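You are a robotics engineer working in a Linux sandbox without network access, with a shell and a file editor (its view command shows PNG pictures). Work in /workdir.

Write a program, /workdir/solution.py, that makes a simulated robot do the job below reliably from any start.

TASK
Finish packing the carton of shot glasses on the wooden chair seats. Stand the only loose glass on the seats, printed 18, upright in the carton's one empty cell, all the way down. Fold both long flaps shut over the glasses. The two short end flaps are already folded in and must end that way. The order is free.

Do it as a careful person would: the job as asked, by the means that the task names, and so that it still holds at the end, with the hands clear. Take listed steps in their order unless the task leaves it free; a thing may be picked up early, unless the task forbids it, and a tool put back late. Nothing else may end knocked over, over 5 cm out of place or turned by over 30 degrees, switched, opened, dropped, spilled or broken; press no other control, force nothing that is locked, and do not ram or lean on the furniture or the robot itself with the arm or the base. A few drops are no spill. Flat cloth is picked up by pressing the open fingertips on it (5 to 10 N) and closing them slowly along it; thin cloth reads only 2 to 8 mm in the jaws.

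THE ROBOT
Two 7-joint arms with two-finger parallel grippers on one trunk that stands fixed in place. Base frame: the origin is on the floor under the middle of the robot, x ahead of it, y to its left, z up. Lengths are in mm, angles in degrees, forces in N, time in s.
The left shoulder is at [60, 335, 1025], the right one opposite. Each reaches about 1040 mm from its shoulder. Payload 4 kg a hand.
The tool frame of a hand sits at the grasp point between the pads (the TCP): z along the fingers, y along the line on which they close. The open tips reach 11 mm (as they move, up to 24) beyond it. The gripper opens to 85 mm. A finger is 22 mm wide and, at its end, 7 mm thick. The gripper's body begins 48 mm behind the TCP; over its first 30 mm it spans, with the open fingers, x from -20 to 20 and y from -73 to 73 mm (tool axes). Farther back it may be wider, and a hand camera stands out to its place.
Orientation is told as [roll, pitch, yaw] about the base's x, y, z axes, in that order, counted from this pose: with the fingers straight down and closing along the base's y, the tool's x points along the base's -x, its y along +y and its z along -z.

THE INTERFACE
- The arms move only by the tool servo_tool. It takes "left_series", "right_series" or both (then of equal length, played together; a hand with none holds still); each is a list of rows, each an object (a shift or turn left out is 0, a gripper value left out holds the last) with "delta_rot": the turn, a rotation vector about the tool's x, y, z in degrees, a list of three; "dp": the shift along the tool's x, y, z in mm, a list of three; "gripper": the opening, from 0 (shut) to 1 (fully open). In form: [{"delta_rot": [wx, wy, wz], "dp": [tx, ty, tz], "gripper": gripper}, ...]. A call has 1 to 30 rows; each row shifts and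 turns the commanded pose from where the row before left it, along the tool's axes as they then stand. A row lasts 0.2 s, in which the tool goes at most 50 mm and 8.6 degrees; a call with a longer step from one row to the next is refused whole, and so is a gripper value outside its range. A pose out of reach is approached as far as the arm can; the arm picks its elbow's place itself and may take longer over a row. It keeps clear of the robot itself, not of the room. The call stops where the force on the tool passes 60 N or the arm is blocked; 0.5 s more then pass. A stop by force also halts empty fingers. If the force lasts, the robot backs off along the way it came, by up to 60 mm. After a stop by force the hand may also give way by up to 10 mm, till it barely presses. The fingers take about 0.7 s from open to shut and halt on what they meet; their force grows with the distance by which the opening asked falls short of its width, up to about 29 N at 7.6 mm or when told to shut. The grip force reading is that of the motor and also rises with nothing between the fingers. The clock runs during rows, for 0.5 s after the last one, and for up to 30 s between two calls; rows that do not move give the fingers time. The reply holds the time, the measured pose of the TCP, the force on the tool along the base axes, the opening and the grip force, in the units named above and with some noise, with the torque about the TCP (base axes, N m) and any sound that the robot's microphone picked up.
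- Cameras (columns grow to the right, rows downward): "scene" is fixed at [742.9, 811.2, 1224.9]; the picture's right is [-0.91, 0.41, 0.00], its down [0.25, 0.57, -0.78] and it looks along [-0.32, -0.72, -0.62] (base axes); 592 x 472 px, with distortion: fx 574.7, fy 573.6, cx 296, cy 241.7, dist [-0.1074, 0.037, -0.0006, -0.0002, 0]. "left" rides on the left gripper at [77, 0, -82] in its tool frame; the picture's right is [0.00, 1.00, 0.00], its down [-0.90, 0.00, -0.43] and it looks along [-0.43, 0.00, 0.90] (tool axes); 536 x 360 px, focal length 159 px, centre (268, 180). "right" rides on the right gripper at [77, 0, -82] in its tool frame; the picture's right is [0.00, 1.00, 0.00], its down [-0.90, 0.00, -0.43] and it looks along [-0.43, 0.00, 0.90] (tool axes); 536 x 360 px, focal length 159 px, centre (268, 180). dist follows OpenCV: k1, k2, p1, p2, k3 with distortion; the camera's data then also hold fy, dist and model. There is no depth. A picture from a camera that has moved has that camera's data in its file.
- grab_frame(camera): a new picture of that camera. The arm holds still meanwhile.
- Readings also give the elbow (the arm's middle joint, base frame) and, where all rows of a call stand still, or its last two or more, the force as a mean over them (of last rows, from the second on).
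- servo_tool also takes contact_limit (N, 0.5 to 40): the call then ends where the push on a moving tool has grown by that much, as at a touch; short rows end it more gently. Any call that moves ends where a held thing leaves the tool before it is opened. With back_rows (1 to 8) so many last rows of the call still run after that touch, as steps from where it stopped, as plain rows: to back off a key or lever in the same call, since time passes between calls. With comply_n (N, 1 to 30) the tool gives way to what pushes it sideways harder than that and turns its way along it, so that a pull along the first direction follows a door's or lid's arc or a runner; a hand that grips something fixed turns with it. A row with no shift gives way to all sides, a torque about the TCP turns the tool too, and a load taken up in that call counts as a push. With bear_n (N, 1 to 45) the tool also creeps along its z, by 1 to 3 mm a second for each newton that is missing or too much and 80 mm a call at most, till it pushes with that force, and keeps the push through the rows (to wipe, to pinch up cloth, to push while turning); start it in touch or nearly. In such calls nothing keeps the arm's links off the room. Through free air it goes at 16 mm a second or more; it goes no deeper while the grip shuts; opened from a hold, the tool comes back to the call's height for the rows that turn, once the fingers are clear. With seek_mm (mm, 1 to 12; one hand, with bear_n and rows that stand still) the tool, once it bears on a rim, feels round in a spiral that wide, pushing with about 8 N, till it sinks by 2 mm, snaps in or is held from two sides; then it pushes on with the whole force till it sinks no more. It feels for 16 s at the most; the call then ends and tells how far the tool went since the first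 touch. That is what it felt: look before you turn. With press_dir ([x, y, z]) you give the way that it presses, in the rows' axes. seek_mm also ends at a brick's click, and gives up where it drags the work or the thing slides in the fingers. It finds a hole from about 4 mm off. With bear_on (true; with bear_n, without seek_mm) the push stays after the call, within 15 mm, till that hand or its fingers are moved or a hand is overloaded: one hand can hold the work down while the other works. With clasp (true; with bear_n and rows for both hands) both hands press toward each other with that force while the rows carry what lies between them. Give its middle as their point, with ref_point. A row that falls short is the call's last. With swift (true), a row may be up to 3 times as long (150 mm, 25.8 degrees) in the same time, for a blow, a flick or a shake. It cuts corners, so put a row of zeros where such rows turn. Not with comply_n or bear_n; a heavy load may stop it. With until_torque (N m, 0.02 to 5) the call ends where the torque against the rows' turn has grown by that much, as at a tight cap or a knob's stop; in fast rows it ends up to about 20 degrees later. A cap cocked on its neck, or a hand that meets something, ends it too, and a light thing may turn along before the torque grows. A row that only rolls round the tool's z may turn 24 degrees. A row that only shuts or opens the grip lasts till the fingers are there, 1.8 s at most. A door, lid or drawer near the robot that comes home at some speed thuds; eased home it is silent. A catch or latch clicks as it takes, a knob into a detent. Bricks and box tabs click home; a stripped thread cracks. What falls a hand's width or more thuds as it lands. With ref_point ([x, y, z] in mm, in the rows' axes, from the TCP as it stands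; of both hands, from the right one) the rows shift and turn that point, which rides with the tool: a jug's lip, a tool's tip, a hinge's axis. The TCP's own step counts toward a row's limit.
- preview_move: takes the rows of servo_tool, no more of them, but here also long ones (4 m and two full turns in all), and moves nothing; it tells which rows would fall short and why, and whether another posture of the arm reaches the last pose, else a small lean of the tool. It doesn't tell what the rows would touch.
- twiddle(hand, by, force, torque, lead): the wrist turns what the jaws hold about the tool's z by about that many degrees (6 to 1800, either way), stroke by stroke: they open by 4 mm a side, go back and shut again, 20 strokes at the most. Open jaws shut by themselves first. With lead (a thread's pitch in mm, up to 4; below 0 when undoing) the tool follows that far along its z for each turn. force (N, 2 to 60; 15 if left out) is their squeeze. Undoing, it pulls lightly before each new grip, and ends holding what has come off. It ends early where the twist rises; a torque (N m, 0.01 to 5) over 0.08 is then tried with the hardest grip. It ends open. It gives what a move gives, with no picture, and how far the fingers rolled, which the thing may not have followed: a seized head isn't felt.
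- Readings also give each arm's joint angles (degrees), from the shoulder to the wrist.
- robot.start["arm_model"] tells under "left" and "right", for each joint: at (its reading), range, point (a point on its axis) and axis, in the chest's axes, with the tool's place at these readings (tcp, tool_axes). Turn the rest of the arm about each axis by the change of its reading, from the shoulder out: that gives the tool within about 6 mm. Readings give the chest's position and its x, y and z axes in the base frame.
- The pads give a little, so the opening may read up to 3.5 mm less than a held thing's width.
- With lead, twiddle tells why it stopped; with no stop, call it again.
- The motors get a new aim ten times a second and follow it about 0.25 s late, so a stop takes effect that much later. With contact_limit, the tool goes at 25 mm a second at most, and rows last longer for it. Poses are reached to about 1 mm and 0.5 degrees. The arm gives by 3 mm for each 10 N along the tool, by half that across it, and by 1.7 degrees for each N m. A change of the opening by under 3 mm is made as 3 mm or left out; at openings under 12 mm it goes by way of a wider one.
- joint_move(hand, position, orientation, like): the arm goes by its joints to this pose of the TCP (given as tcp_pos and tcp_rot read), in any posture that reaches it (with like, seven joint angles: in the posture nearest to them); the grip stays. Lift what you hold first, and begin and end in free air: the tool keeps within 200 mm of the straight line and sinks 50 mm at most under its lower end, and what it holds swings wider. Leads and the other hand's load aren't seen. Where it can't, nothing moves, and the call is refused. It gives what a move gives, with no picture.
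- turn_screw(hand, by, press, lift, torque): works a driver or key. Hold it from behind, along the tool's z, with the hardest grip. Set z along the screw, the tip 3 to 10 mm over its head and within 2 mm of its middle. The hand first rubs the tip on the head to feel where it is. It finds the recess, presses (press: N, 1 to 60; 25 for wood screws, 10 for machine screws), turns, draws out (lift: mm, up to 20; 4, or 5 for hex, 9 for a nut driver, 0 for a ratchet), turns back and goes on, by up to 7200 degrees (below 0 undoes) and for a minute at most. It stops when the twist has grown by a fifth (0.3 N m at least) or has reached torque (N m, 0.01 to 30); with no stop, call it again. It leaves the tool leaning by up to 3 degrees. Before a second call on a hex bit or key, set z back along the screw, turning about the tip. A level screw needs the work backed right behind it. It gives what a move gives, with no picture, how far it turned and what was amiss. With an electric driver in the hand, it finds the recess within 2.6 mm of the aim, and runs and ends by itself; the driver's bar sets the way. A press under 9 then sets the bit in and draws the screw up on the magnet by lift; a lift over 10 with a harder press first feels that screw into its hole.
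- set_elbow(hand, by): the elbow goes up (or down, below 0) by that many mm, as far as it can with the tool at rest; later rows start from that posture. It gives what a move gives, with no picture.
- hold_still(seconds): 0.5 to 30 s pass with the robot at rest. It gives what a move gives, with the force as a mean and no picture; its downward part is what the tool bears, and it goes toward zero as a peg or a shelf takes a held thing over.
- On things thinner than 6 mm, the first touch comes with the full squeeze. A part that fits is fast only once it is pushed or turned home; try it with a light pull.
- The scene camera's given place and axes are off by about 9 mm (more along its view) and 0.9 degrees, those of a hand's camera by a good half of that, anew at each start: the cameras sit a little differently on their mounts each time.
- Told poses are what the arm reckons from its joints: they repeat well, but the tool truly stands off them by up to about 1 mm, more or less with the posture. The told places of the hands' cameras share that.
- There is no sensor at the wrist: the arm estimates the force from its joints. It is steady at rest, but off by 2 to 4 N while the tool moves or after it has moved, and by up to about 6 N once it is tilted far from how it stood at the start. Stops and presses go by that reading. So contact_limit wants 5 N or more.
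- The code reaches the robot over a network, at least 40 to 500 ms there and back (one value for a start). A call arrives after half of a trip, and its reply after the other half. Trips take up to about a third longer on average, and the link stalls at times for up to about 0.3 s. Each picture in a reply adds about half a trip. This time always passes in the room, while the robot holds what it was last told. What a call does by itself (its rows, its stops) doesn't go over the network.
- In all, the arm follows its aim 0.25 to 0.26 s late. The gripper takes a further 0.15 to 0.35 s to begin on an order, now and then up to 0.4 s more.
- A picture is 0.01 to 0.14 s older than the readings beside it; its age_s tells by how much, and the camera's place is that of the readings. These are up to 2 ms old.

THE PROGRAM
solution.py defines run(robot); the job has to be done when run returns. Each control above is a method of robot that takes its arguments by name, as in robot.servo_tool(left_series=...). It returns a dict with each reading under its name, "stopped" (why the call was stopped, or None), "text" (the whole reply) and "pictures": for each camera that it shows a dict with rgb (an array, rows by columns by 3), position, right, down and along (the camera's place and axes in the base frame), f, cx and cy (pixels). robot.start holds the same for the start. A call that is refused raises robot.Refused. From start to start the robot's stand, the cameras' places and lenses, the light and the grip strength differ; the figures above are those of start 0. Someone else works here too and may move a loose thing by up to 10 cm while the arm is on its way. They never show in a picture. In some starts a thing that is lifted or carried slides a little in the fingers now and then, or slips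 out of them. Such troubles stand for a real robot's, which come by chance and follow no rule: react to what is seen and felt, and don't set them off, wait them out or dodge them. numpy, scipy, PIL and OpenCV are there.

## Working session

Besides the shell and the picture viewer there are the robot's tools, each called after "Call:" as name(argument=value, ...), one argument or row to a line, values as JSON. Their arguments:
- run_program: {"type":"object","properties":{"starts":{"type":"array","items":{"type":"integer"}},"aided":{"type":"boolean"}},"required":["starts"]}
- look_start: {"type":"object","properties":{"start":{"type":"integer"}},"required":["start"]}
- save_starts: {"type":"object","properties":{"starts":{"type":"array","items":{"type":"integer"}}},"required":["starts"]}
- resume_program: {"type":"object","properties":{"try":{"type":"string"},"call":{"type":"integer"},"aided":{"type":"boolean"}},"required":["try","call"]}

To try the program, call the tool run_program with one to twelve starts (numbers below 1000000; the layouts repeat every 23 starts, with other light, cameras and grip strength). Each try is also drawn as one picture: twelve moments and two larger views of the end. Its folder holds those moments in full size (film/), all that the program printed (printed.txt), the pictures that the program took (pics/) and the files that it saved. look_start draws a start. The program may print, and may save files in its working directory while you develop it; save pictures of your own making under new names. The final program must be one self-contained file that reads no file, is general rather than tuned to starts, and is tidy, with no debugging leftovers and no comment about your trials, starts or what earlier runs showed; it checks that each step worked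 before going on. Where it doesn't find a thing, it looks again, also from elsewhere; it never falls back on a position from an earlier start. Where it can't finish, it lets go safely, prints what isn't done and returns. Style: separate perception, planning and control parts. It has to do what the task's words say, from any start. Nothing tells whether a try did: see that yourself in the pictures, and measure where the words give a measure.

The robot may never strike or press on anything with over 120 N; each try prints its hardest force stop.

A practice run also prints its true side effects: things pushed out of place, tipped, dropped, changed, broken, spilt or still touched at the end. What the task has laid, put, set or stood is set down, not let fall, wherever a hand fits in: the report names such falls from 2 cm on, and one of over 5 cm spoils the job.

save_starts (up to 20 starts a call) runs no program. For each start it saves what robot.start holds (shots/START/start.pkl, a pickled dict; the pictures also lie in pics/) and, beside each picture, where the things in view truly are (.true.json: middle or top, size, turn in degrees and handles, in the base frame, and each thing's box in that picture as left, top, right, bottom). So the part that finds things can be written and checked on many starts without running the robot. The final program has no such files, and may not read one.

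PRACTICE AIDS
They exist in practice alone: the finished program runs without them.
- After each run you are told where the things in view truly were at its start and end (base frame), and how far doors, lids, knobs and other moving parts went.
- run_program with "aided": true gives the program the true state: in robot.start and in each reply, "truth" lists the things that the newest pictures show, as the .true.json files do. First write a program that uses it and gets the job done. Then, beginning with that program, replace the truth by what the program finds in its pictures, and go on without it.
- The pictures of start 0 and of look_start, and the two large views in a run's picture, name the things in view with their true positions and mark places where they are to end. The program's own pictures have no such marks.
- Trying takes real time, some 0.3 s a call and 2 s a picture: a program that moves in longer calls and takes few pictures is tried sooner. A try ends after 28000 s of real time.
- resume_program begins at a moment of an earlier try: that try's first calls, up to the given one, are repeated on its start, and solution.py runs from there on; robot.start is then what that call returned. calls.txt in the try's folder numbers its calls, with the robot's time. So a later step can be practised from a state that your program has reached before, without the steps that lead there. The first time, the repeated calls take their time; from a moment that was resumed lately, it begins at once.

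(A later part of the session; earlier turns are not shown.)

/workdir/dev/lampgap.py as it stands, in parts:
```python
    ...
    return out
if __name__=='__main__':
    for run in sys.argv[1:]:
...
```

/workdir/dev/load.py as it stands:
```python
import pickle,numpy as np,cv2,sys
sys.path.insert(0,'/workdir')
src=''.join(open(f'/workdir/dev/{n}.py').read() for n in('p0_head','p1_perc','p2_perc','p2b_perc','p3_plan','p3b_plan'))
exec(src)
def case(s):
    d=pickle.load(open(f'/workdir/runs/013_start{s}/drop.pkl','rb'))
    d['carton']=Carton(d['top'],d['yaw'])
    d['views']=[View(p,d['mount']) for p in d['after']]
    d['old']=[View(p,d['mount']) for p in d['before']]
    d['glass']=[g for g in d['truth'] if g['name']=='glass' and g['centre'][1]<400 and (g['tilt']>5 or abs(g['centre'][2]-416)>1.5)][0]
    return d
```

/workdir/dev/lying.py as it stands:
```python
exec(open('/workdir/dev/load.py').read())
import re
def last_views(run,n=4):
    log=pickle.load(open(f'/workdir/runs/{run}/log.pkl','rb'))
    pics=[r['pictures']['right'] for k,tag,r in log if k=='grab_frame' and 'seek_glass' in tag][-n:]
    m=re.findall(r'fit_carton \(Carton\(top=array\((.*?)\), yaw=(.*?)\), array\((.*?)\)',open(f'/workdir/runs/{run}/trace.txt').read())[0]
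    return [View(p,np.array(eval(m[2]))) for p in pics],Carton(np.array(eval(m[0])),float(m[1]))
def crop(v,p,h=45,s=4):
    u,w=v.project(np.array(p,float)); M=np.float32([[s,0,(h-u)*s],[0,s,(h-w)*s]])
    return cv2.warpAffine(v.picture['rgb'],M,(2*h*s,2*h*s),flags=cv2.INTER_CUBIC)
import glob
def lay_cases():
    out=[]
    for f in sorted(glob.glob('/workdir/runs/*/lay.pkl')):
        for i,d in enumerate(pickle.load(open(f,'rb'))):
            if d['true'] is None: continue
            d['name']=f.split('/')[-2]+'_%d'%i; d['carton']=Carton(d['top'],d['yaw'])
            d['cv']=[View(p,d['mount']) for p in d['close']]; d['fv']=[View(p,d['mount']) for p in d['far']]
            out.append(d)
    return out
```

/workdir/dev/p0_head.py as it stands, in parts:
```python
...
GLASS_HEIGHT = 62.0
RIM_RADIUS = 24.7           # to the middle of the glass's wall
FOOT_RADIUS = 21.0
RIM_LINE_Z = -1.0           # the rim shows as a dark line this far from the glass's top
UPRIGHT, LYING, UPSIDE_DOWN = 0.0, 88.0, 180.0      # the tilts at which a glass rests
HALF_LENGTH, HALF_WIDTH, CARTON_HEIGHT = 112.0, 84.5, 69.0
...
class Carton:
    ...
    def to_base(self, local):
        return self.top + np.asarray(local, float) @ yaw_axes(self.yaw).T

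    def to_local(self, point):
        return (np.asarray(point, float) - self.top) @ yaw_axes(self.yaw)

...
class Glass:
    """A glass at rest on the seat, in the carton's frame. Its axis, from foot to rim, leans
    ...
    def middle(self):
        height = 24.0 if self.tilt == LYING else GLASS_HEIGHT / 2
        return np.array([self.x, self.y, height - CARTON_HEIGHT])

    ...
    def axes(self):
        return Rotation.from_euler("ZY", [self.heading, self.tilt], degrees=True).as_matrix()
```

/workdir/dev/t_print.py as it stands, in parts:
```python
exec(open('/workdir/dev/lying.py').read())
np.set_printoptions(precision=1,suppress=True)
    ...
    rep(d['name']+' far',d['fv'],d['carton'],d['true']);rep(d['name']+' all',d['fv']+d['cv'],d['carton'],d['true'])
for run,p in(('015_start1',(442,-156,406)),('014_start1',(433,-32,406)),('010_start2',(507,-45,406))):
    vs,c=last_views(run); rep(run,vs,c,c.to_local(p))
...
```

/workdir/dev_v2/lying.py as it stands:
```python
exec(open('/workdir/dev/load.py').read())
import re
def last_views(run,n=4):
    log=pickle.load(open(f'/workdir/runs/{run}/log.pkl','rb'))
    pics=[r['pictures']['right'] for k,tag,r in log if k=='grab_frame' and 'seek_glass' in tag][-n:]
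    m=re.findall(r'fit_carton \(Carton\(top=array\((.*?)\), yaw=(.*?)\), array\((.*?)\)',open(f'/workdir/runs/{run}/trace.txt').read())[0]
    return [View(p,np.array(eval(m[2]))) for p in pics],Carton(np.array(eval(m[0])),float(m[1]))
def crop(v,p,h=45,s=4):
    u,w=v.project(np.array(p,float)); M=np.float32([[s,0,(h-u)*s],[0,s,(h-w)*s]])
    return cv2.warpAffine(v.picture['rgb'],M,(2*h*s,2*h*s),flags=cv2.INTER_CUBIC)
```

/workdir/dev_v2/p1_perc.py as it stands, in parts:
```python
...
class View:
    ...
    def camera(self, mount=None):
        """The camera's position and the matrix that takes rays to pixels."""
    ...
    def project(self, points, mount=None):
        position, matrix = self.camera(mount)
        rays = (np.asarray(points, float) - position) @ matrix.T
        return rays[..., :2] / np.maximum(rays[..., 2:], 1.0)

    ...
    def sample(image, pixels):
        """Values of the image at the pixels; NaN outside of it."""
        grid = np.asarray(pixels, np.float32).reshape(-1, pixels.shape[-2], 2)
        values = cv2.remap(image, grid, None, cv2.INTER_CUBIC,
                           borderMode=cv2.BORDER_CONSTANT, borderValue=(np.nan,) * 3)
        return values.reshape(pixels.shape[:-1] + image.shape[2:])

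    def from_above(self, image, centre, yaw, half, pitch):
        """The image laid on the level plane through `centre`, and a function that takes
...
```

View /workdir/v/milk.png

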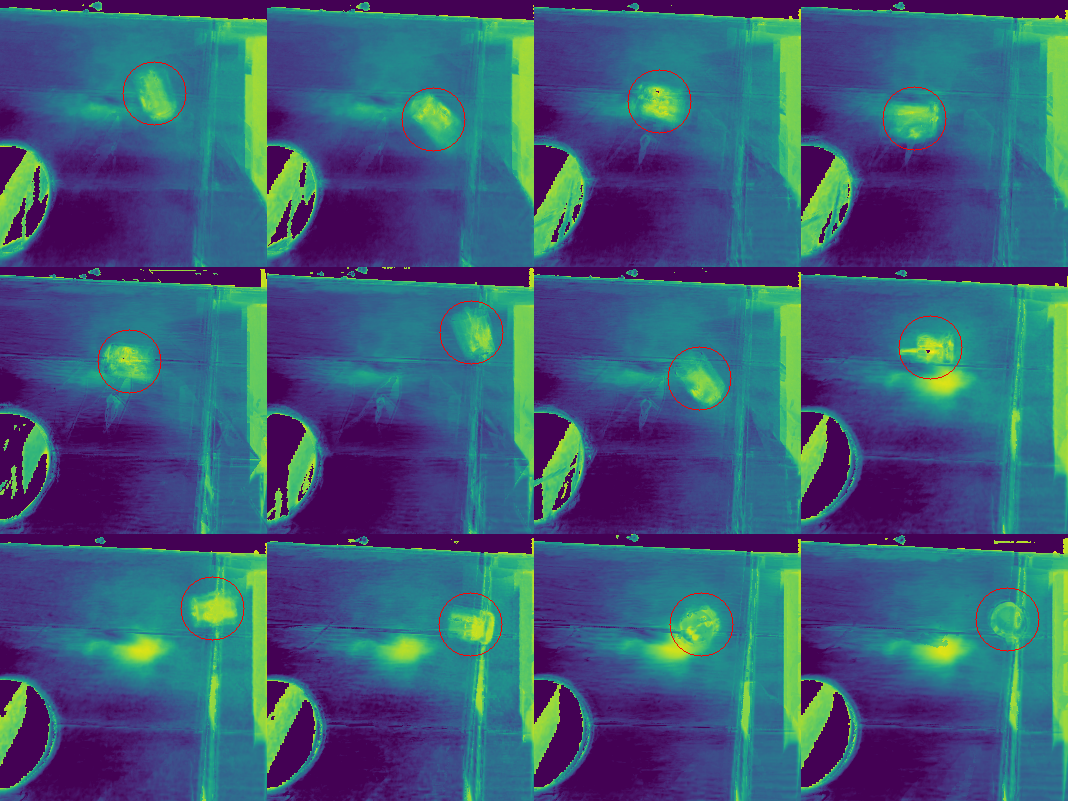

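```bash
cd /workdir && cat > dev/p2b_perc.py <<'E'
# ---- A fallen glass ------------------------------------------------------------------

def paleness(view):
    """Low on the varnished seat, and higher where it shows through glass."""
    return np.log((view.rgb[..., 2] + 15) / (view.rgb[..., 0] + 15))


def pale_spots(views, carton, count=4):
    """Glass-sized spots right of the carton that are pale in all views, as no gleam is."""
    plans = [view.from_above(paleness(view), carton.to_base([30, -280, LYING_HEIGHT - CARTON_HEIGHT]),
                             carton.yaw, 220, 2.0) for view in views]
    pale = np.sort(np.nan_to_num([plan for plan, _ in plans]), axis=0)[1]
    score = cv2.GaussianBlur(pale, (0, 0), 7.0) - cv2.medianBlur(np.uint8(np.clip(-100 * pale, 0, 255)), 55) / -100
    score[:, -15:] = -1
    spots = []
    for _ in range(count):
        row, col = np.unravel_index(np.argmax(score), score.shape)
        spots.append(np.r_[carton.to_local(plans[0][1](row, col))[:2],score[row,col]])
        cv2.circle(score, (int(col), int(row)), 25, -1.0, -1)
    return spots


def glass_outline(glass, camera):
    """Four curves, from the glass's middle, as a camera sees them: the two sides, the outer
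    half of the foot's edge and the outer half of the rim; then the rim's other half."""
    axis, sight = glass.axes[:, 2], glass.middle - camera
    side = np.cross(axis, sight)
    side /= np.linalg.norm(side)
    outward = np.cross(side, axis) * -np.sign(axis @ sight)
    turn = np.linspace(0.15, np.pi - 0.15, 8)[:, None]
    arc = np.cos(turn) * side + np.sin(turn) * outward
    foot, rim = (2 - GLASS_HEIGHT / 2) * axis, (GLASS_HEIGHT / 2 + RIM_LINE_Z) * axis
    sides = [np.linspace(foot + FOOT_RADIUS * way, rim + RIM_RADIUS * way, 8) for way in (side, -side)]
    return np.array([*sides, foot - FOOT_RADIUS * arc, rim + RIM_RADIUS * arc, rim - RIM_RADIUS * arc])


def outline_scores(view, carton, glass, shifts, images, blur):
    """How well the view bears out the glass (0 to 1) at each shift: it is paler within its
    silhouette, and its rim is a dark line."""
    pale, shade = images
    curves = glass.middle + glass_outline(glass, carton.to_local(view.camera()[0]))
    pixels = view.project(carton.to_base(curves))
    normal = np.gradient(pixels, axis=1)[..., ::-1] * [1, -1]
    normal /= np.maximum(np.linalg.norm(normal, axis=-1, keepdims=True), 1e-6)
    normal *= np.sign(((pixels - pixels.mean(axis=(0, 1))) * normal).sum(axis=-1, keepdims=True))
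    pixels = view.project(carton.to_base(curves + shifts[:, None, None])).reshape(len(shifts), 40, 2)
    normal = normal.reshape(40, 2) * 2 * blur
    step = view.sample(pale, (pixels - normal)[:, :32]) - view.sample(pale, (pixels + normal)[:, :32])
    beside = np.minimum(view.sample(shade, (pixels - normal)[:, 24:]), view.sample(shade, (pixels + normal)[:, 24:]))
    line = beside - view.sample(shade, pixels[:, 24:])
    return np.array([np.clip(np.nan_to_num(step) / 0.12, -0.5, 1).mean(axis=1),
            np.clip(np.nan_to_num(line) / 0.04*blur, 0, 1).mean(axis=1)])


def best_glass(views, carton, glasses, reach, blur, w=0.5):
    """The glass that fits the views best, each tried within `reach` of its place, and its score."""
    steps = np.linspace(-reach, reach, 9)
    shifts = np.array([(x, y, 0) for x in steps for y in steps])
    images = [[cv2.GaussianBlur(image, (0, 0), 0.5 * blur) for image in (paleness(view), view.shade)] for view in views]
    parts = np.array([np.mean([outline_scores(view, carton, glass, shifts, pair, blur) for view, pair in zip(views, images)], axis=0) for glass in glasses])
    scores = parts[:,0]*(1-w)+parts[:,1]*w
    which, where = np.unravel_index(np.argmax(scores), scores.shape)
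    glass = glasses[which]
    return replace(glass, x=glass.x + shifts[where, 0], y=glass.y + shifts[where, 1]), scores[which, where], parts[which,:,where]


E
sed -i 's/height = 24.0 if self.tilt == LYING/height = LYING_HEIGHT if self.tilt == LYING/; s/^FOOT_RADIUS = 21.0/FOOT_RADIUS = 21.0\nLYING_HEIGHT = 24.0         # of the middle of a glass that lies on its side/' dev/p0_head.py
cat > dev/t_fit.py <<'E'
exec(open('/workdir/dev/lying.py').read())
import time
np.set_printoptions(precision=2,suppress=True)
def allcases():
    S=[(d['name'],d['fv']+d['cv'],d['carton'],Glass(*d['true'][:2],UPRIGHT if d['tilt']<30 else LYING if d['tilt']<130 else UPSIDE_DOWN,d['heading'])) for d in lay_cases()]
    for run,p,h in(('015_start1',(442,-156,406),-92),('014_start1',(433,-32,406),98),('010_start2',(507,-45,406),-100)):
        vs,c=last_views(run); S.append((run,vs,c,Glass(*c.to_local(p)[:2],LYING,h)))
    for s in (9,8,1,6):
        d=case(s); S.append((str(s),d['views'][:4],d['carton'],Glass(*d['carton'].to_local(d['glass']['centre'])[:2],UPSIDE_DOWN if s==9 else UPRIGHT)))
    return S
def refine(vs,c,gs):
    g,s,_=best_glass(vs,c,gs,12,2.0,0.2)
    for reach,turn,blur in((4,5,1.3),(1.6,2,1.0)):
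        g,s,p=best_glass(vs,c,[replace(g,heading=g.heading+k*turn) for k in (range(-2,3) if g.tilt==LYING else [0])],reach,blur)
    return g,s,p
if __name__=='__main__':
  for n,vs,c,t in allcases():
    t0=time.time(); sp=pale_spots(vs,c)
    print(n,'spots',*[f'{np.hypot(p[0]-t.x,p[1]-t.y):.0f}:{p[2]:.2f}' for p in sp],'tilt',t.tilt)
    x,y,_=min(sp,key=lambda p:np.hypot(p[0]-t.x,p[1]-t.y))
    for gs in([Glass(x,y)],[Glass(x,y,UPSIDE_DOWN)],[Glass(x,y,LYING,t.heading+h) for h in range(-83,90,15)],[Glass(x,y,LYING,t.heading+180+h) for h in range(-83,90,15)]):
        g,s,p=refine(vs,c,gs); print(f'     {g.tilt:3.0f} d {g.x-t.x:5.1f} {g.y-t.y:5.1f} h {g.heading-t.heading:4.0f} s {s:.2f}',p,end=' |')
    print(round(time.time()-t0,1))
E
python3 dev/t_fit.py
```

```text
016_start0_0 spots 208:0.68 258:0.50 210:0.47 243:0.41 tilt 88.0
       0 d 105.9 -201.3 h  160 s 0.22 [0.28 0.16] |     180 d 109.9 -201.3 h  160 s 0.18 [0.28 0.08] |      88 d 110.5 -202.1 h   55 s 0.32 [0.42 0.22] |      88 d 107.9 -199.3 h  200 s 0.29 [0.42 0.16] |0.4
016_start0_1 spots 212:0.67 244:0.50 200:0.46 9:0.43 tilt 88.0
       0 d  -6.1   4.9 h  -44 s 0.35 [0.53 0.18] |     180 d  -2.9   4.9 h  -44 s 0.38 [0.57 0.19] |      88 d  -0.5   2.3 h    0 s 0.48 [0.78 0.19] |      88 d   1.9   7.5 h  174 s 0.46 [0.67 0.24] |0.4
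016_start0_2 spots 196:0.67 255:0.50 205:0.47 255:0.41 tilt 88.0
       0 d 125.1 -178.1 h -171 s 0.22 [0.3  0.14] |     180 d 111.1 -177.1 h -171 s 0.16 [0.24 0.07] |      88 d 124.9 -176.1 h   83 s 0.30 [0.42 0.18] |      88 d 124.9 -176.1 h   83 s 0.30 [0.42 0.18] |0.4
017_start1_0 spots 161:0.70 212:0.46 6:0.46 211:0.44 tilt 88.0
       0 d  -0.3   0.8 h  -77 s 0.34 [0.5  0.18] |     180 d   4.1   0.0 h  -77 s 0.34 [0.48 0.21] |      88 d   0.7   1.2 h    2 s 0.51 [0.61 0.42] |      88 d   8.5   2.4 h  174 s 0.45 [0.62 0.28] |0.4
017_start1_1 spots 134:0.68 187:0.47 135:0.44 195:0.43 tilt 88.0
       0 d  72.6 -132.6 h   88 s 0.24 [0.27 0.2 ] |     180 d  73.6 -138.8 h   88 s 0.20 [0.28 0.13] |      88 d  71.4 -136.8 h  -18 s 0.33 [0.44 0.22] |      88 d  69.8 -138.4 h  154 s 0.30 [0.4 0.2] |0.4
017_start4_0 spots 173:0.68 236:0.51 187:0.48 286:0.45 tilt 88.0
       0 d 109.5 -150.6 h  -82 s 0.19 [0.2  0.19] |     180 d 112.5 -157.4 h  -82 s 0.19 [0.22 0.16] |      88 d 111.1 -159.8 h  -36 s 0.31 [0.4  0.22] |      88 d 108.1 -157.2 h  145 s 0.26 [0.35 0.18] |0.4
017_start4_1 spots 188:0.67 8:0.54 240:0.52 189:0.47 tilt 88.0
       0 d  -2.6 -17.6 h -128 s 0.34 [0.47 0.22] |     180 d  -7.2   7.2 h -128 s 0.41 [0.56 0.27] |      88 d  -0.6   1.2 h   -1 s 0.65 [0.7 0.6] |      88 d   1.6   6.6 h  175 s 0.48 [0.6  0.36] |0.4
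017_start4_2 spots 195:0.68 251:0.51 8:0.48 203:0.47 tilt 88.0
       0 d  -8.0   8.4 h -132 s 0.38 [0.49 0.28] |     180 d  -6.2   4.4 h -132 s 0.42 [0.54 0.3 ] |      88 d  -1.0   1.4 h   -3 s 0.60 [0.65 0.56] |      88 d   0.8   3.2 h  185 s 0.47 [0.66 0.28] |0.4
017_start4_3 spots 173:0.68 244:0.50 189:0.47 292:0.45 tilt 88.0
       0 d 123.3 -146.7 h -180 s 0.21 [0.24 0.18] |     180 d 126.3 -148.7 h -180 s 0.18 [0.19 0.18] |      88 d 128.1 -146.1 h   71 s 0.31 [0.37 0.25] |      88 d 125.7 -143.3 h  227 s 0.30 [0.39 0.22] |0.4
017_start5_0 spots 290:0.69 341:0.49 320:0.43 295:0.42 tilt 88.0
       0 d 154.1 -266.2 h  160 s 0.23 [0.25 0.21] |     180 d 136.9 -251.2 h  160 s 0.20 [0.17 0.22] |      88 d 156.5 -271.4 h   43 s 0.28 [0.4  0.16] |      88 d 153.5 -267.0 h  205 s 0.27 [0.38 0.16] |0.4
017_start7_0 spots 210:0.73 250:0.47 251:0.44 203:0.41 tilt 88.0
       0 d 127.2 -184.9 h  143 s 0.19 [0.2  0.18] |     180 d 119.2 -169.7 h  143 s 0.17 [0.18 0.17] |      88 d 124.8 -154.7 h   50 s 0.25 [0.27 0.23] |      88 d 110.0 -187.9 h  185 s 0.26 [0.3  0.22] |0.5
017_start7_1 spots 201:0.71 232:0.48 6:0.45 243:0.43 tilt 88.0
       0 d -11.8  -1.7 h  -25 s 0.44 [0.67 0.2 ] |     180 d  -6.2  -2.1 h  -25 s 0.47 [0.69 0.26] |      88 d   1.6   3.7 h   -2 s 0.60 [0.81 0.39] |      88 d   0.2   2.9 h  189 s 0.53 [0.71 0.34] |0.4
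017_start7_2 spots 164:0.70 3:0.58 214:0.48 211:0.45 tilt 88.0
       0 d  -0.2  -6.5 h -110 s 0.38 [0.57 0.19] |     180 d   2.4  -6.5 h -110 s 0.44 [0.58 0.3 ] |      88 d  -0.4   2.9 h    0 s 0.68 [0.76 0.61] |      88 d   0.8   4.9 h  181 s 0.51 [0.66 0.35] |0.4
017_start7_3 spots 173:0.72 242:0.49 210:0.44 185:0.44 tilt 88.0
       0 d 126.2 -148.5 h -180 s 0.26 [0.34 0.18] |     180 d 124.6 -151.7 h -180 s 0.20 [0.26 0.14] |      88 d 125.8 -144.7 h   68 s 0.32 [0.44 0.21] |      88 d 126.6 -142.1 h  227 s 0.31 [0.38 0.24] |0.4
015_start1 spots 184:0.60 264:0.51 202:0.47 241:0.42 tilt 88.0
       0 d 115.9 -161.9 h   92 s 0.20 [0.26 0.13] |     180 d 108.7 -157.9 h   92 s 0.18 [0.19 0.17] |      88 d 127.3 -159.1 h  -13 s 0.33 [0.42 0.24] |      88 d 121.3 -161.9 h  149 s 0.32 [0.45 0.19] |0.2
014_start1 spots 293:0.59 357:0.51 292:0.47 364:0.43 tilt 88.0
       0 d 187.2 -253.7 h  -98 s 0.24 [0.38 0.11] |     180 d 187.6 -254.1 h  -98 s 0.20 [0.32 0.08] |      88 d 168.4 -252.1 h  -56 s 0.31 [0.41 0.22] |      88 d 186.2 -223.9 h  173 s 0.34 [0.36 0.32] |0.2
010_start2 spots 273:0.61 310:0.50 270:0.50 11:0.45 tilt 88.0
       0 d  -8.2  -6.5 h  100 s 0.34 [0.4  0.27] |     180 d  -2.2  10.9 h  100 s 0.35 [0.54 0.17] |      88 d  -0.2  -1.3 h    2 s 0.59 [0.67 0.5 ] |      88 d  -0.2  -5.7 h  170 s 0.41 [0.44 0.37] |0.2
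9 spots 222:0.60 270:0.53 225:0.49 322:0.40 tilt 180.0
       0 d 114.5 -214.8 h    0 s 0.17 [0.24 0.1 ] |     180 d  87.1 -211.6 h    0 s 0.26 [0.21 0.31] |      88 d 111.3 -213.2 h   45 s 0.27 [0.45 0.09] |      88 d 115.5 -212.8 h  225 s 0.30 [0.46 0.14] |0.2
8 spots 279:0.59 336:0.50 278:0.47 108:0.46 tilt 0.0
       0 d  41.8 -92.3 h    0 s 0.37 [0.56 0.19] |     180 d  44.4 -97.3 h    0 s 0.40 [0.53 0.28] |      88 d  51.8 -106.3 h  -71 s 0.39 [0.63 0.14] |      88 d  49.0 -104.3 h  106 s 0.38 [0.56 0.19] |0.2
1 spots 236:0.58 292:0.51 235:0.47 298:0.41 tilt 0.0
       0 d 176.1 -185.8 h    0 s 0.26 [0.35 0.17] |     180 d 174.5 -191.4 h    0 s 0.19 [0.28 0.1 ] |      88 d 174.5 -159.6 h  -82 s 0.34 [0.36 0.31] |      88 d 163.3 -189.2 h  209 s 0.29 [0.38 0.19] |0.2
6 spots 234:0.59 298:0.51 238:0.47 350:0.39 tilt 0.0
       0 d 124.4 -218.4 h    0 s 0.23 [0.23 0.24] |     180 d 105.0 -209.2 h    0 s 0.17 [0.17 0.17] |      88 d 131.4 -214.2 h   44 s 0.32 [0.44 0.19] |      88 d 130.8 -215.2 h  231 s 0.32 [0.5  0.15] |0.3
```

```bash
cd /workdir && python3 - <<'E'
s=open('dev/p2b_perc.py').read()
a=s.index('    pale = np.sort');b=s.index('    spots = []')
s=s[:a]+'''    pale = cv2.GaussianBlur(np.sort(np.nan_to_num([plan for plan, _ in plans]), axis=0)[1], (0, 0), 5.0)
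    around = [np.roll(pale, (round(23 * np.cos(a)), round(23 * np.sin(a))), axis=(0, 1))
              for a in np.linspace(0, 2 * np.pi, 12, endpoint=False)]
    score = np.where(pale < -0.25, pale - np.percentile(around, 70, axis=0), -1.0)
'''+s[b:]
s=s.replace('count=4','count=5')
# dark foot
s=s.replace('''    return np.array([*sides, foot - FOOT_RADIUS * arc, rim + RIM_RADIUS * arc, rim - RIM_RADIUS * arc])''','''    band = foot + 4 * axis + 0.85 * FOOT_RADIUS * arc * np.sign(axis @ sight) ** 0
    return np.array([*sides, foot - FOOT_RADIUS * arc, rim + RIM_RADIUS * arc, rim - RIM_RADIUS * arc])''')
open('dev/p2b_perc.py','w').write(s)
E
python3 dev/t_fit.py | grep spots
python3 - <<'E'
exec(open('/workdir/dev/t_fit.py').read().split("if __name__")[0])
# shade profile along the axis, on the front and back generators and the axis
import matplotlib; 
E
```

```text
016_start0_0 spots 335:0.65 19:0.45 158:0.42 164:0.37 132:0.33 tilt 88.0
016_start0_1 spots 324:0.66 14:0.47 142:0.42 167:0.37 175:0.33 tilt 88.0
016_start0_2 spots 331:0.69 13:0.45 184:0.42 184:0.38 107:0.33 tilt 88.0
017_start1_0 spots 294:0.68 2:0.55 202:0.40 209:0.37 137:0.35 tilt 88.0
017_start1_1 spots 264:0.67 8:0.46 221:0.39 233:0.37 162:0.36 tilt 88.0
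017_start4_0 spots 4:0.53 306:0.52 196:0.44 200:0.40 214:0.35 tilt 88.0
017_start4_1 spots 7:0.64 314:0.53 169:0.44 178:0.39 244:0.34 tilt 88.0
017_start4_2 spots 3:0.57 323:0.55 171:0.44 175:0.40 233:0.34 tilt 88.0
017_start4_3 spots 313:0.53 209:0.44 208:0.40 7:0.39 194:0.33 tilt 88.0
017_start5_0 spots 419:0.62 102:0.41 9:0.40 83:0.36 163:0.34 tilt 88.0
017_start7_0 spots 330:0.64 11:0.47 142:0.41 157:0.38 278:0.33 tilt 88.0
017_start7_1 spots 313:0.68 10:0.54 151:0.41 171:0.39 271:0.33 tilt 88.0
017_start7_2 spots 2:0.66 291:0.65 190:0.42 202:0.39 227:0.33 tilt 88.0
017_start7_3 spots 313:0.63 210:0.42 11:0.40 209:0.39 172:0.32 tilt 88.0
015_start1 spots 324:0.57 4:0.45 61:0.45 201:0.41 284:0.37 tilt 88.0
014_start1 spots 420:0.56 117:0.52 4:0.49 268:0.39 93:0.38 tilt 88.0
010_start2 spots 395:0.64 10:0.51 108:0.51 243:0.45 95:0.37 tilt 88.0
9 spots 353:0.64 56:0.43 251:0.42 140:0.42 159:0.35 tilt 180.0
8 spots 102:0.57 403:0.53 89:0.41 252:0.37 88:0.34 tilt 0.0
1 spots 364:0.55 75:0.46 140:0.40 257:0.40 123:0.33 tilt 0.0
6 spots 366:0.66 66:0.49 138:0.41 136:0.36 262:0.36 tilt 0.0Traceback (most recent call last):
  File "<stdin>", line 3, in <module>
ModuleNotFoundError: No module named 'matplotlib'
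```

```bash
cd /workdir && cat > dev/p2b_perc.py <<'E'
# ---- A fallen glass ------------------------------------------------------------------

def paleness(view):
    """Low on the varnished seat, and higher where that shows through glass."""
    return np.log((view.rgb[..., 2] + 15) / (view.rgb[..., 0] + 15))


def pale_spots(views, carton, count=6):
    """Glass-sized spots on the seat right of the carton that are pale in all views but one,
    as no gleam is. They are given in the carton's frame."""
    centre = carton.to_base([10, -260, LYING_HEIGHT - CARTON_HEIGHT])
    plans, to_bases = zip(*(view.from_above(paleness(view), centre, carton.yaw, 200, 2.0) for view in views))
    pale = cv2.GaussianBlur(np.sort(np.nan_to_num(plans), axis=0)[1], (0, 0), 5.0)
    around = [np.roll(pale, (round(22 * np.cos(a)), round(22 * np.sin(a))), axis=(0, 1))
              for a in np.linspace(0, 2 * np.pi, 12, endpoint=False)]
    score = np.where(pale < -0.25, pale - np.percentile(around, 80, axis=0), -1.0)[25:-25, 25:-25].copy()
    spots = []
    for _ in range(count):
        row, col = np.unravel_index(np.argmax(score), score.shape)
        spots.append(np.r_[carton.to_local(to_bases[0](row + 25, col + 25))[:2],score[row,col]])
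        cv2.circle(score, (int(col), int(row)), 18, -1.0, -1)
    return spots


def glass_outline(glass, camera):
    """Curves of the glass as a camera sees them, in the carton's frame: its silhouette (two
    sides, half of the foot's edge, half of the rim), then the other half of the rim."""
    axis, sight = glass.axes[:, 2], glass.middle - camera
    side = np.cross(axis, sight)
    side /= np.linalg.norm(side)
    turn = np.linspace(0.15, np.pi - 0.15, 8)[:, None]
    arc = np.cos(turn) * side - np.sin(turn) * np.sign(axis @ sight) * np.cross(side, axis)
    foot, rim = (2 - GLASS_HEIGHT / 2) * axis, (GLASS_HEIGHT / 2 + RIM_LINE_Z) * axis
    sides = [np.linspace(foot + FOOT_RADIUS * way, rim + RIM_RADIUS * way, 8) for way in (side, -side)]
    return glass.middle + [*sides, foot - FOOT_RADIUS * arc, rim + RIM_RADIUS * arc, rim - RIM_RADIUS * arc]


def outline_scores(view, carton, glass, shifts, images, blur):
    """How well the view bears out the glass at each shift (to 1): it is paler within its
    silhouette, its rim is a dark line, and its thick foot shows darker than its open end."""
    pale, shade = images
    curves = glass_outline(glass, carton.to_local(view.camera()[0]))
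    pixels = view.project(carton.to_base(curves))
    normal = np.gradient(pixels, axis=1)[..., ::-1] * [1, -1]
    normal *= np.sign(((pixels - pixels.mean(axis=(0, 1))) * normal).sum(axis=-1, keepdims=True))
    normal *= 2 * blur / np.maximum(np.linalg.norm(normal, axis=-1, keepdims=True), 1e-6)
    pixels = view.project(carton.to_base(curves + shifts[:, None, None]))
    within, on, beyond = pixels - normal, pixels, pixels + normal
    step = view.sample(pale, within[:, :4]) - view.sample(pale, beyond[:, :4])
    line = np.minimum(view.sample(shade, within[:, 3:]), view.sample(shade, beyond[:, 3:])) - view.sample(shade, on[:, 3:])
    along = np.linspace(0.0, 0.42, 9)[:, None, None, None]
    foot, rim = on[:, 2, 2:6], on[:, 3, 2:6]
    ends = [view.sample(shade, a + along * (b - a)).min(axis=0) for a, b in ((foot, rim), (rim, foot))]
    return np.array([np.clip(np.nan_to_num(step) / 0.12, -0.5, 1).mean(axis=(1, 2)),
            np.clip(np.nan_to_num(line) / 0.04 * blur, 0, 1).mean(axis=(1, 2)),
            np.clip(np.nan_to_num(ends[1] - ends[0]) / 0.4, -1, 1).mean(axis=1)])


def best_glass(views, carton, glasses, reach, blur, w=(0.45,0.4,0.15)):
    """The glass that fits the views best, each tried within `reach` of its place, and its score."""
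    steps = np.linspace(-reach, reach, 9)
    shifts = np.array([(x, y, 0) for x in steps for y in steps])
    images = [[cv2.GaussianBlur(image, (0, 0), 0.5 * blur) for image in (paleness(view), view.shade)] for view in views]
    parts = np.array([np.mean([outline_scores(view, carton, glass, shifts, pair, blur) for view, pair in zip(views, images)], axis=0) for glass in glasses])
    scores = np.einsum('gps,p->gs',parts,w)
    which, where = np.unravel_index(np.argmax(scores), scores.shape)
    glass = glasses[which]
    return replace(glass, x=glass.x + shifts[where, 0], y=glass.y + shifts[where, 1]), scores[which, where], parts[which,:,where]


E
python3 - <<'E'
s=open('/workdir/dev/t_fit.py').read()
s=s.replace("g,s,_=best_glass(vs,c,gs,12,2.0,0.2)","g,s,_=best_glass(vs,c,gs,16,2.0,(0.7,0.15,0.15))")
s=s.replace("print(n,'spots',*[f'{np.hypot(p[0]-t.x,p[1]-t.y):.0f}:{p[2]:.2f}' for p in sp],'tilt',t.tilt)","""print(n,'spots',*[f'{np.hypot(p[0]-t.x,p[1]-t.y):.0f}:{p[2]:.2f}' for p in sp],'tilt',t.tilt,'false',np.round(max(refine(vs,c,[Glass(*p[:2],LYING,h) for h in range(0,360,15)])[1] for p in sp if np.hypot(p[0]-t.x,p[1]-t.y)>55),2))""")
s=s.replace("print(f'     {g.tilt:3.0f} d {g.x-t.x:5.1f} {g.y-t.y:5.1f} h {g.heading-t.heading:4.0f} s {s:.2f}',p,end=' |')","print(f' {g.tilt:3.0f} d{np.hypot(g.x-t.x,g.y-t.y):3.0f} h{g.heading-t.heading:4.0f} s {s:.2f}',(p*100).astype(int),end=' |')")
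open('/workdir/dev/t_fit.py','w').write(s)
E
python3 dev/t_fit.py
```

```text
016_start0_0 spots 12:0.39 26:0.22 102:0.20 137:0.10 47:0.06 152:0.04 tilt 88.0 false 0.27
   0 d 10 h 160 s 0.22 [ 44  13 -27] | 180 d  7 h 160 s 0.32 [46 15 29] |  88 d  2 h   0 s 0.58 [66 49 57] |  88 d  5 h 179 s 0.31 [ 64  24 -50] |1.1
016_start0_1 spots 12:0.43 26:0.28 120:0.21 155:0.10 84:0.08 98:0.06 tilt 88.0 false 0.27
   0 d  8 h -44 s 0.37 [53 14 47] | 180 d  8 h -44 s 0.29 [ 54  19 -25] |  88 d  4 h  -1 s 0.44 [78 16 15] |  88 d  1 h 185 s 0.43 [74 24 -6] |1.4
016_start0_2 spots 5:0.39 87:0.18 40:0.12 32:0.11 120:0.10 177:0.04 tilt 88.0 false 0.29
   0 d  8 h-171 s 0.27 [ 45  21 -14] | 180 d  4 h-171 s 0.34 [49 17 30] |  88 d  1 h   0 s 0.66 [74 50 79] |  88 d 16 h  88 s 0.37 [53 19 30] |1.1
017_start1_0 spots 2:0.52 75:0.15 39:0.06 71:0.05 170:0.04 108:0.04 tilt 88.0 false 0.32
   0 d  1 h -77 s 0.27 [ 50  19 -19] | 180 d  4 h -77 s 0.33 [48 21 20] |  88 d  2 h   0 s 0.53 [62 40 59] |  88 d 13 h 172 s 0.31 [ 54  26 -27] |1.4
017_start1_1 spots 12:0.43 24:0.25 55:0.11 98:0.06 91:0.04 167:0.04 tilt 88.0 false 0.3
   0 d  6 h  88 s 0.36 [52 15 44] | 180 d 10 h  88 s 0.31 [ 54  25 -25] |  88 d  1 h   2 s 0.56 [72 27 85] |  88 d 32 h 187 s 0.36 [47 11 65] |1.4
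017_start4_0 spots 4:0.50 223:0.19 86:0.13 189:0.09 141:0.05 117:0.04 tilt 88.0 false 0.32
   0 d  9 h -82 s 0.35 [52 30 -1] | 180 d 14 h -82 s 0.36 [45 25 34] |  88 d  2 h  -1 s 0.56 [57 53 55] |  88 d  9 h 267 s 0.39 [47 31 36] |1.6
017_start4_1 spots 7:0.61 195:0.21 83:0.19 120:0.12 163:0.10 29:0.08 tilt 88.0 false 0.3
   0 d 15 h-128 s 0.34 [49 23 13] | 180 d 18 h-128 s 0.40 [51 24 47] |  88 d  1 h  -1 s 0.63 [70 57 52] |  88 d  5 h 179 s 0.35 [ 59  32 -32] |1.4
017_start4_2 spots 7:0.55 87:0.20 211:0.19 122:0.11 177:0.10 32:0.07 tilt 88.0 false 0.29
   0 d 15 h-132 s 0.26 [ 42  24 -18] | 180 d 17 h-132 s 0.40 [49 21 59] |  88 d  2 h  -3 s 0.61 [64 55 66] |  88 d  4 h 202 s 0.32 [ 58  23 -22] |1.4
017_start4_3 spots 9:0.36 243:0.21 28:0.16 84:0.13 44:0.10 211:0.07 tilt 88.0 false 0.29
   0 d 10 h-180 s 0.19 [ 34  26 -48] | 180 d  3 h-180 s 0.37 [42 25 51] |  88 d  2 h  -1 s 0.62 [56 60 83] |  88 d 17 h  85 s 0.38 [50 28 24] |1.1
017_start5_0 spots 11:0.39 186:0.21 221:0.12 155:0.07 88:0.06 183:0.06 tilt 88.0 false 0.31
   0 d  5 h 160 s 0.15 [ 36  15 -47] | 180 d  9 h 160 s 0.36 [44 20 51] |  88 d  2 h   0 s 0.58 [63 48 64] |  88 d  4 h 184 s 0.25 [ 58  23 -68] |1.6
017_start7_0 spots 13:0.46 117:0.22 23:0.21 153:0.10 81:0.08 87:0.07 tilt 88.0 false 0.31
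   0 d 10 h 143 s 0.32 [54 21 -9] | 180 d 20 h 143 s 0.39 [47 26 48] |  88 d  2 h   2 s 0.64 [74 58 47] |  88 d  5 h 172 s 0.39 [ 68  30 -27] |1.4
017_start7_1 spots 7:0.50 30:0.23 114:0.21 150:0.10 78:0.09 102:0.08 tilt 88.0 false 0.28
   0 d 11 h -25 s 0.46 [68 20 44] | 180 d  7 h -25 s 0.35 [ 69  24 -43] |  88 d  4 h  -2 s 0.57 [80 40 30] |  88 d  3 h 189 s 0.41 [ 71  34 -30] |1.4
017_start7_2 spots 1:0.63 76:0.17 36:0.12 112:0.07 85:0.07 37:0.04 tilt 88.0 false 0.36
   0 d 12 h-110 s 0.31 [ 48  28 -15] | 180 d  5 h-110 s 0.43 [57 30 33] |  88 d  3 h   0 s 0.68 [75 60 61] |  88 d 14 h 152 s 0.36 [47 31 11] |1.2
017_start7_3 spots 9:0.35 81:0.16 28:0.15 46:0.06 108:0.05 151:0.04 tilt 88.0 false 0.31
   0 d 14 h-180 s 0.17 [ 33  23 -49] | 180 d  3 h-180 s 0.35 [38 20 61] |  88 d  2 h  -1 s 0.67 [62 64 83] |  88 d 17 h  83 s 0.36 [46 26 27] |1.2
015_start1 spots 8:0.39 52:0.38 167:0.25 242:0.22 214:0.17 145:0.09 tilt 88.0 false 0.33
   0 d 13 h  92 s 0.42 [45 27 69] | 180 d  9 h  92 s 0.34 [ 61  31 -41] |  88 d  1 h   4 s 0.56 [71 25 88] |  88 d 28 h 175 s 0.37 [56 10 50] |0.7
014_start1 spots 113:0.48 4:0.44 120:0.23 218:0.22 149:0.22 193:0.19 tilt 88.0 false 0.43
   0 d 15 h -98 s 0.27 [39 11 27] | 180 d 10 h -98 s 0.38 [61 18 15] |  88 d  3 h   4 s 0.37 [59 24  6] |  88 d  5 h 175 s 0.40 [63 31 -7] |0.8
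010_start2 spots 9:0.49 105:0.46 106:0.25 191:0.25 178:0.19 71:0.15 tilt 88.0 false 0.39
   0 d 11 h 100 s 0.22 [ 39  27 -48] | 180 d  6 h 100 s 0.44 [57 24 58] |  88 d  2 h   2 s 0.60 [66 50 70] |  88 d  4 h 169 s 0.28 [ 53  32 -61] |0.8
9 spots 53:0.35 124:0.29 168:0.27 12:0.26 201:0.24 123:0.18 tilt 180.0 false 0.36
   0 d  8 h   0 s 0.50 [58 32 67] | 180 d  5 h   0 s 0.40 [65 26 -2] |  88 d  8 h -23 s 0.42 [57 20 48] |  88 d  7 h 194 s 0.43 [60 38  0] |0.7
8 spots 108:0.51 122:0.26 8:0.24 188:0.23 86:0.20 180:0.16 tilt 0.0 false 0.41
   0 d  2 h   0 s 0.37 [ 28  73 -35] | 180 d  6 h   0 s 0.43 [56 29 38] |  88 d  3 h -50 s 0.40 [38 31 66] |  88 d 11 h 211 s 0.41 [42 23 79] |0.8
1 spots 71:0.39 215:0.23 124:0.22 129:0.19 11:0.19 182:0.17 tilt 0.0 false 0.37
   0 d  1 h   0 s 0.68 [68 82 25] | 180 d  2 h   0 s 0.43 [ 75  34 -31] |  88 d  6 h -53 s 0.36 [35 33 42] |  88 d  6 h 267 s 0.33 [43 19 38] |0.8
6 spots 71:0.40 215:0.23 140:0.20 133:0.19 9:0.17 182:0.16 tilt 0.0 false 0.4
   0 d  0 h   0 s 0.74 [72 89 36] | 180 d  3 h   0 s 0.33 [ 66  26 -45] |  88 d  4 h -61 s 0.39 [38 31 61] |  88 d 12 h 203 s 0.36 [44 21 46] |0.8
```

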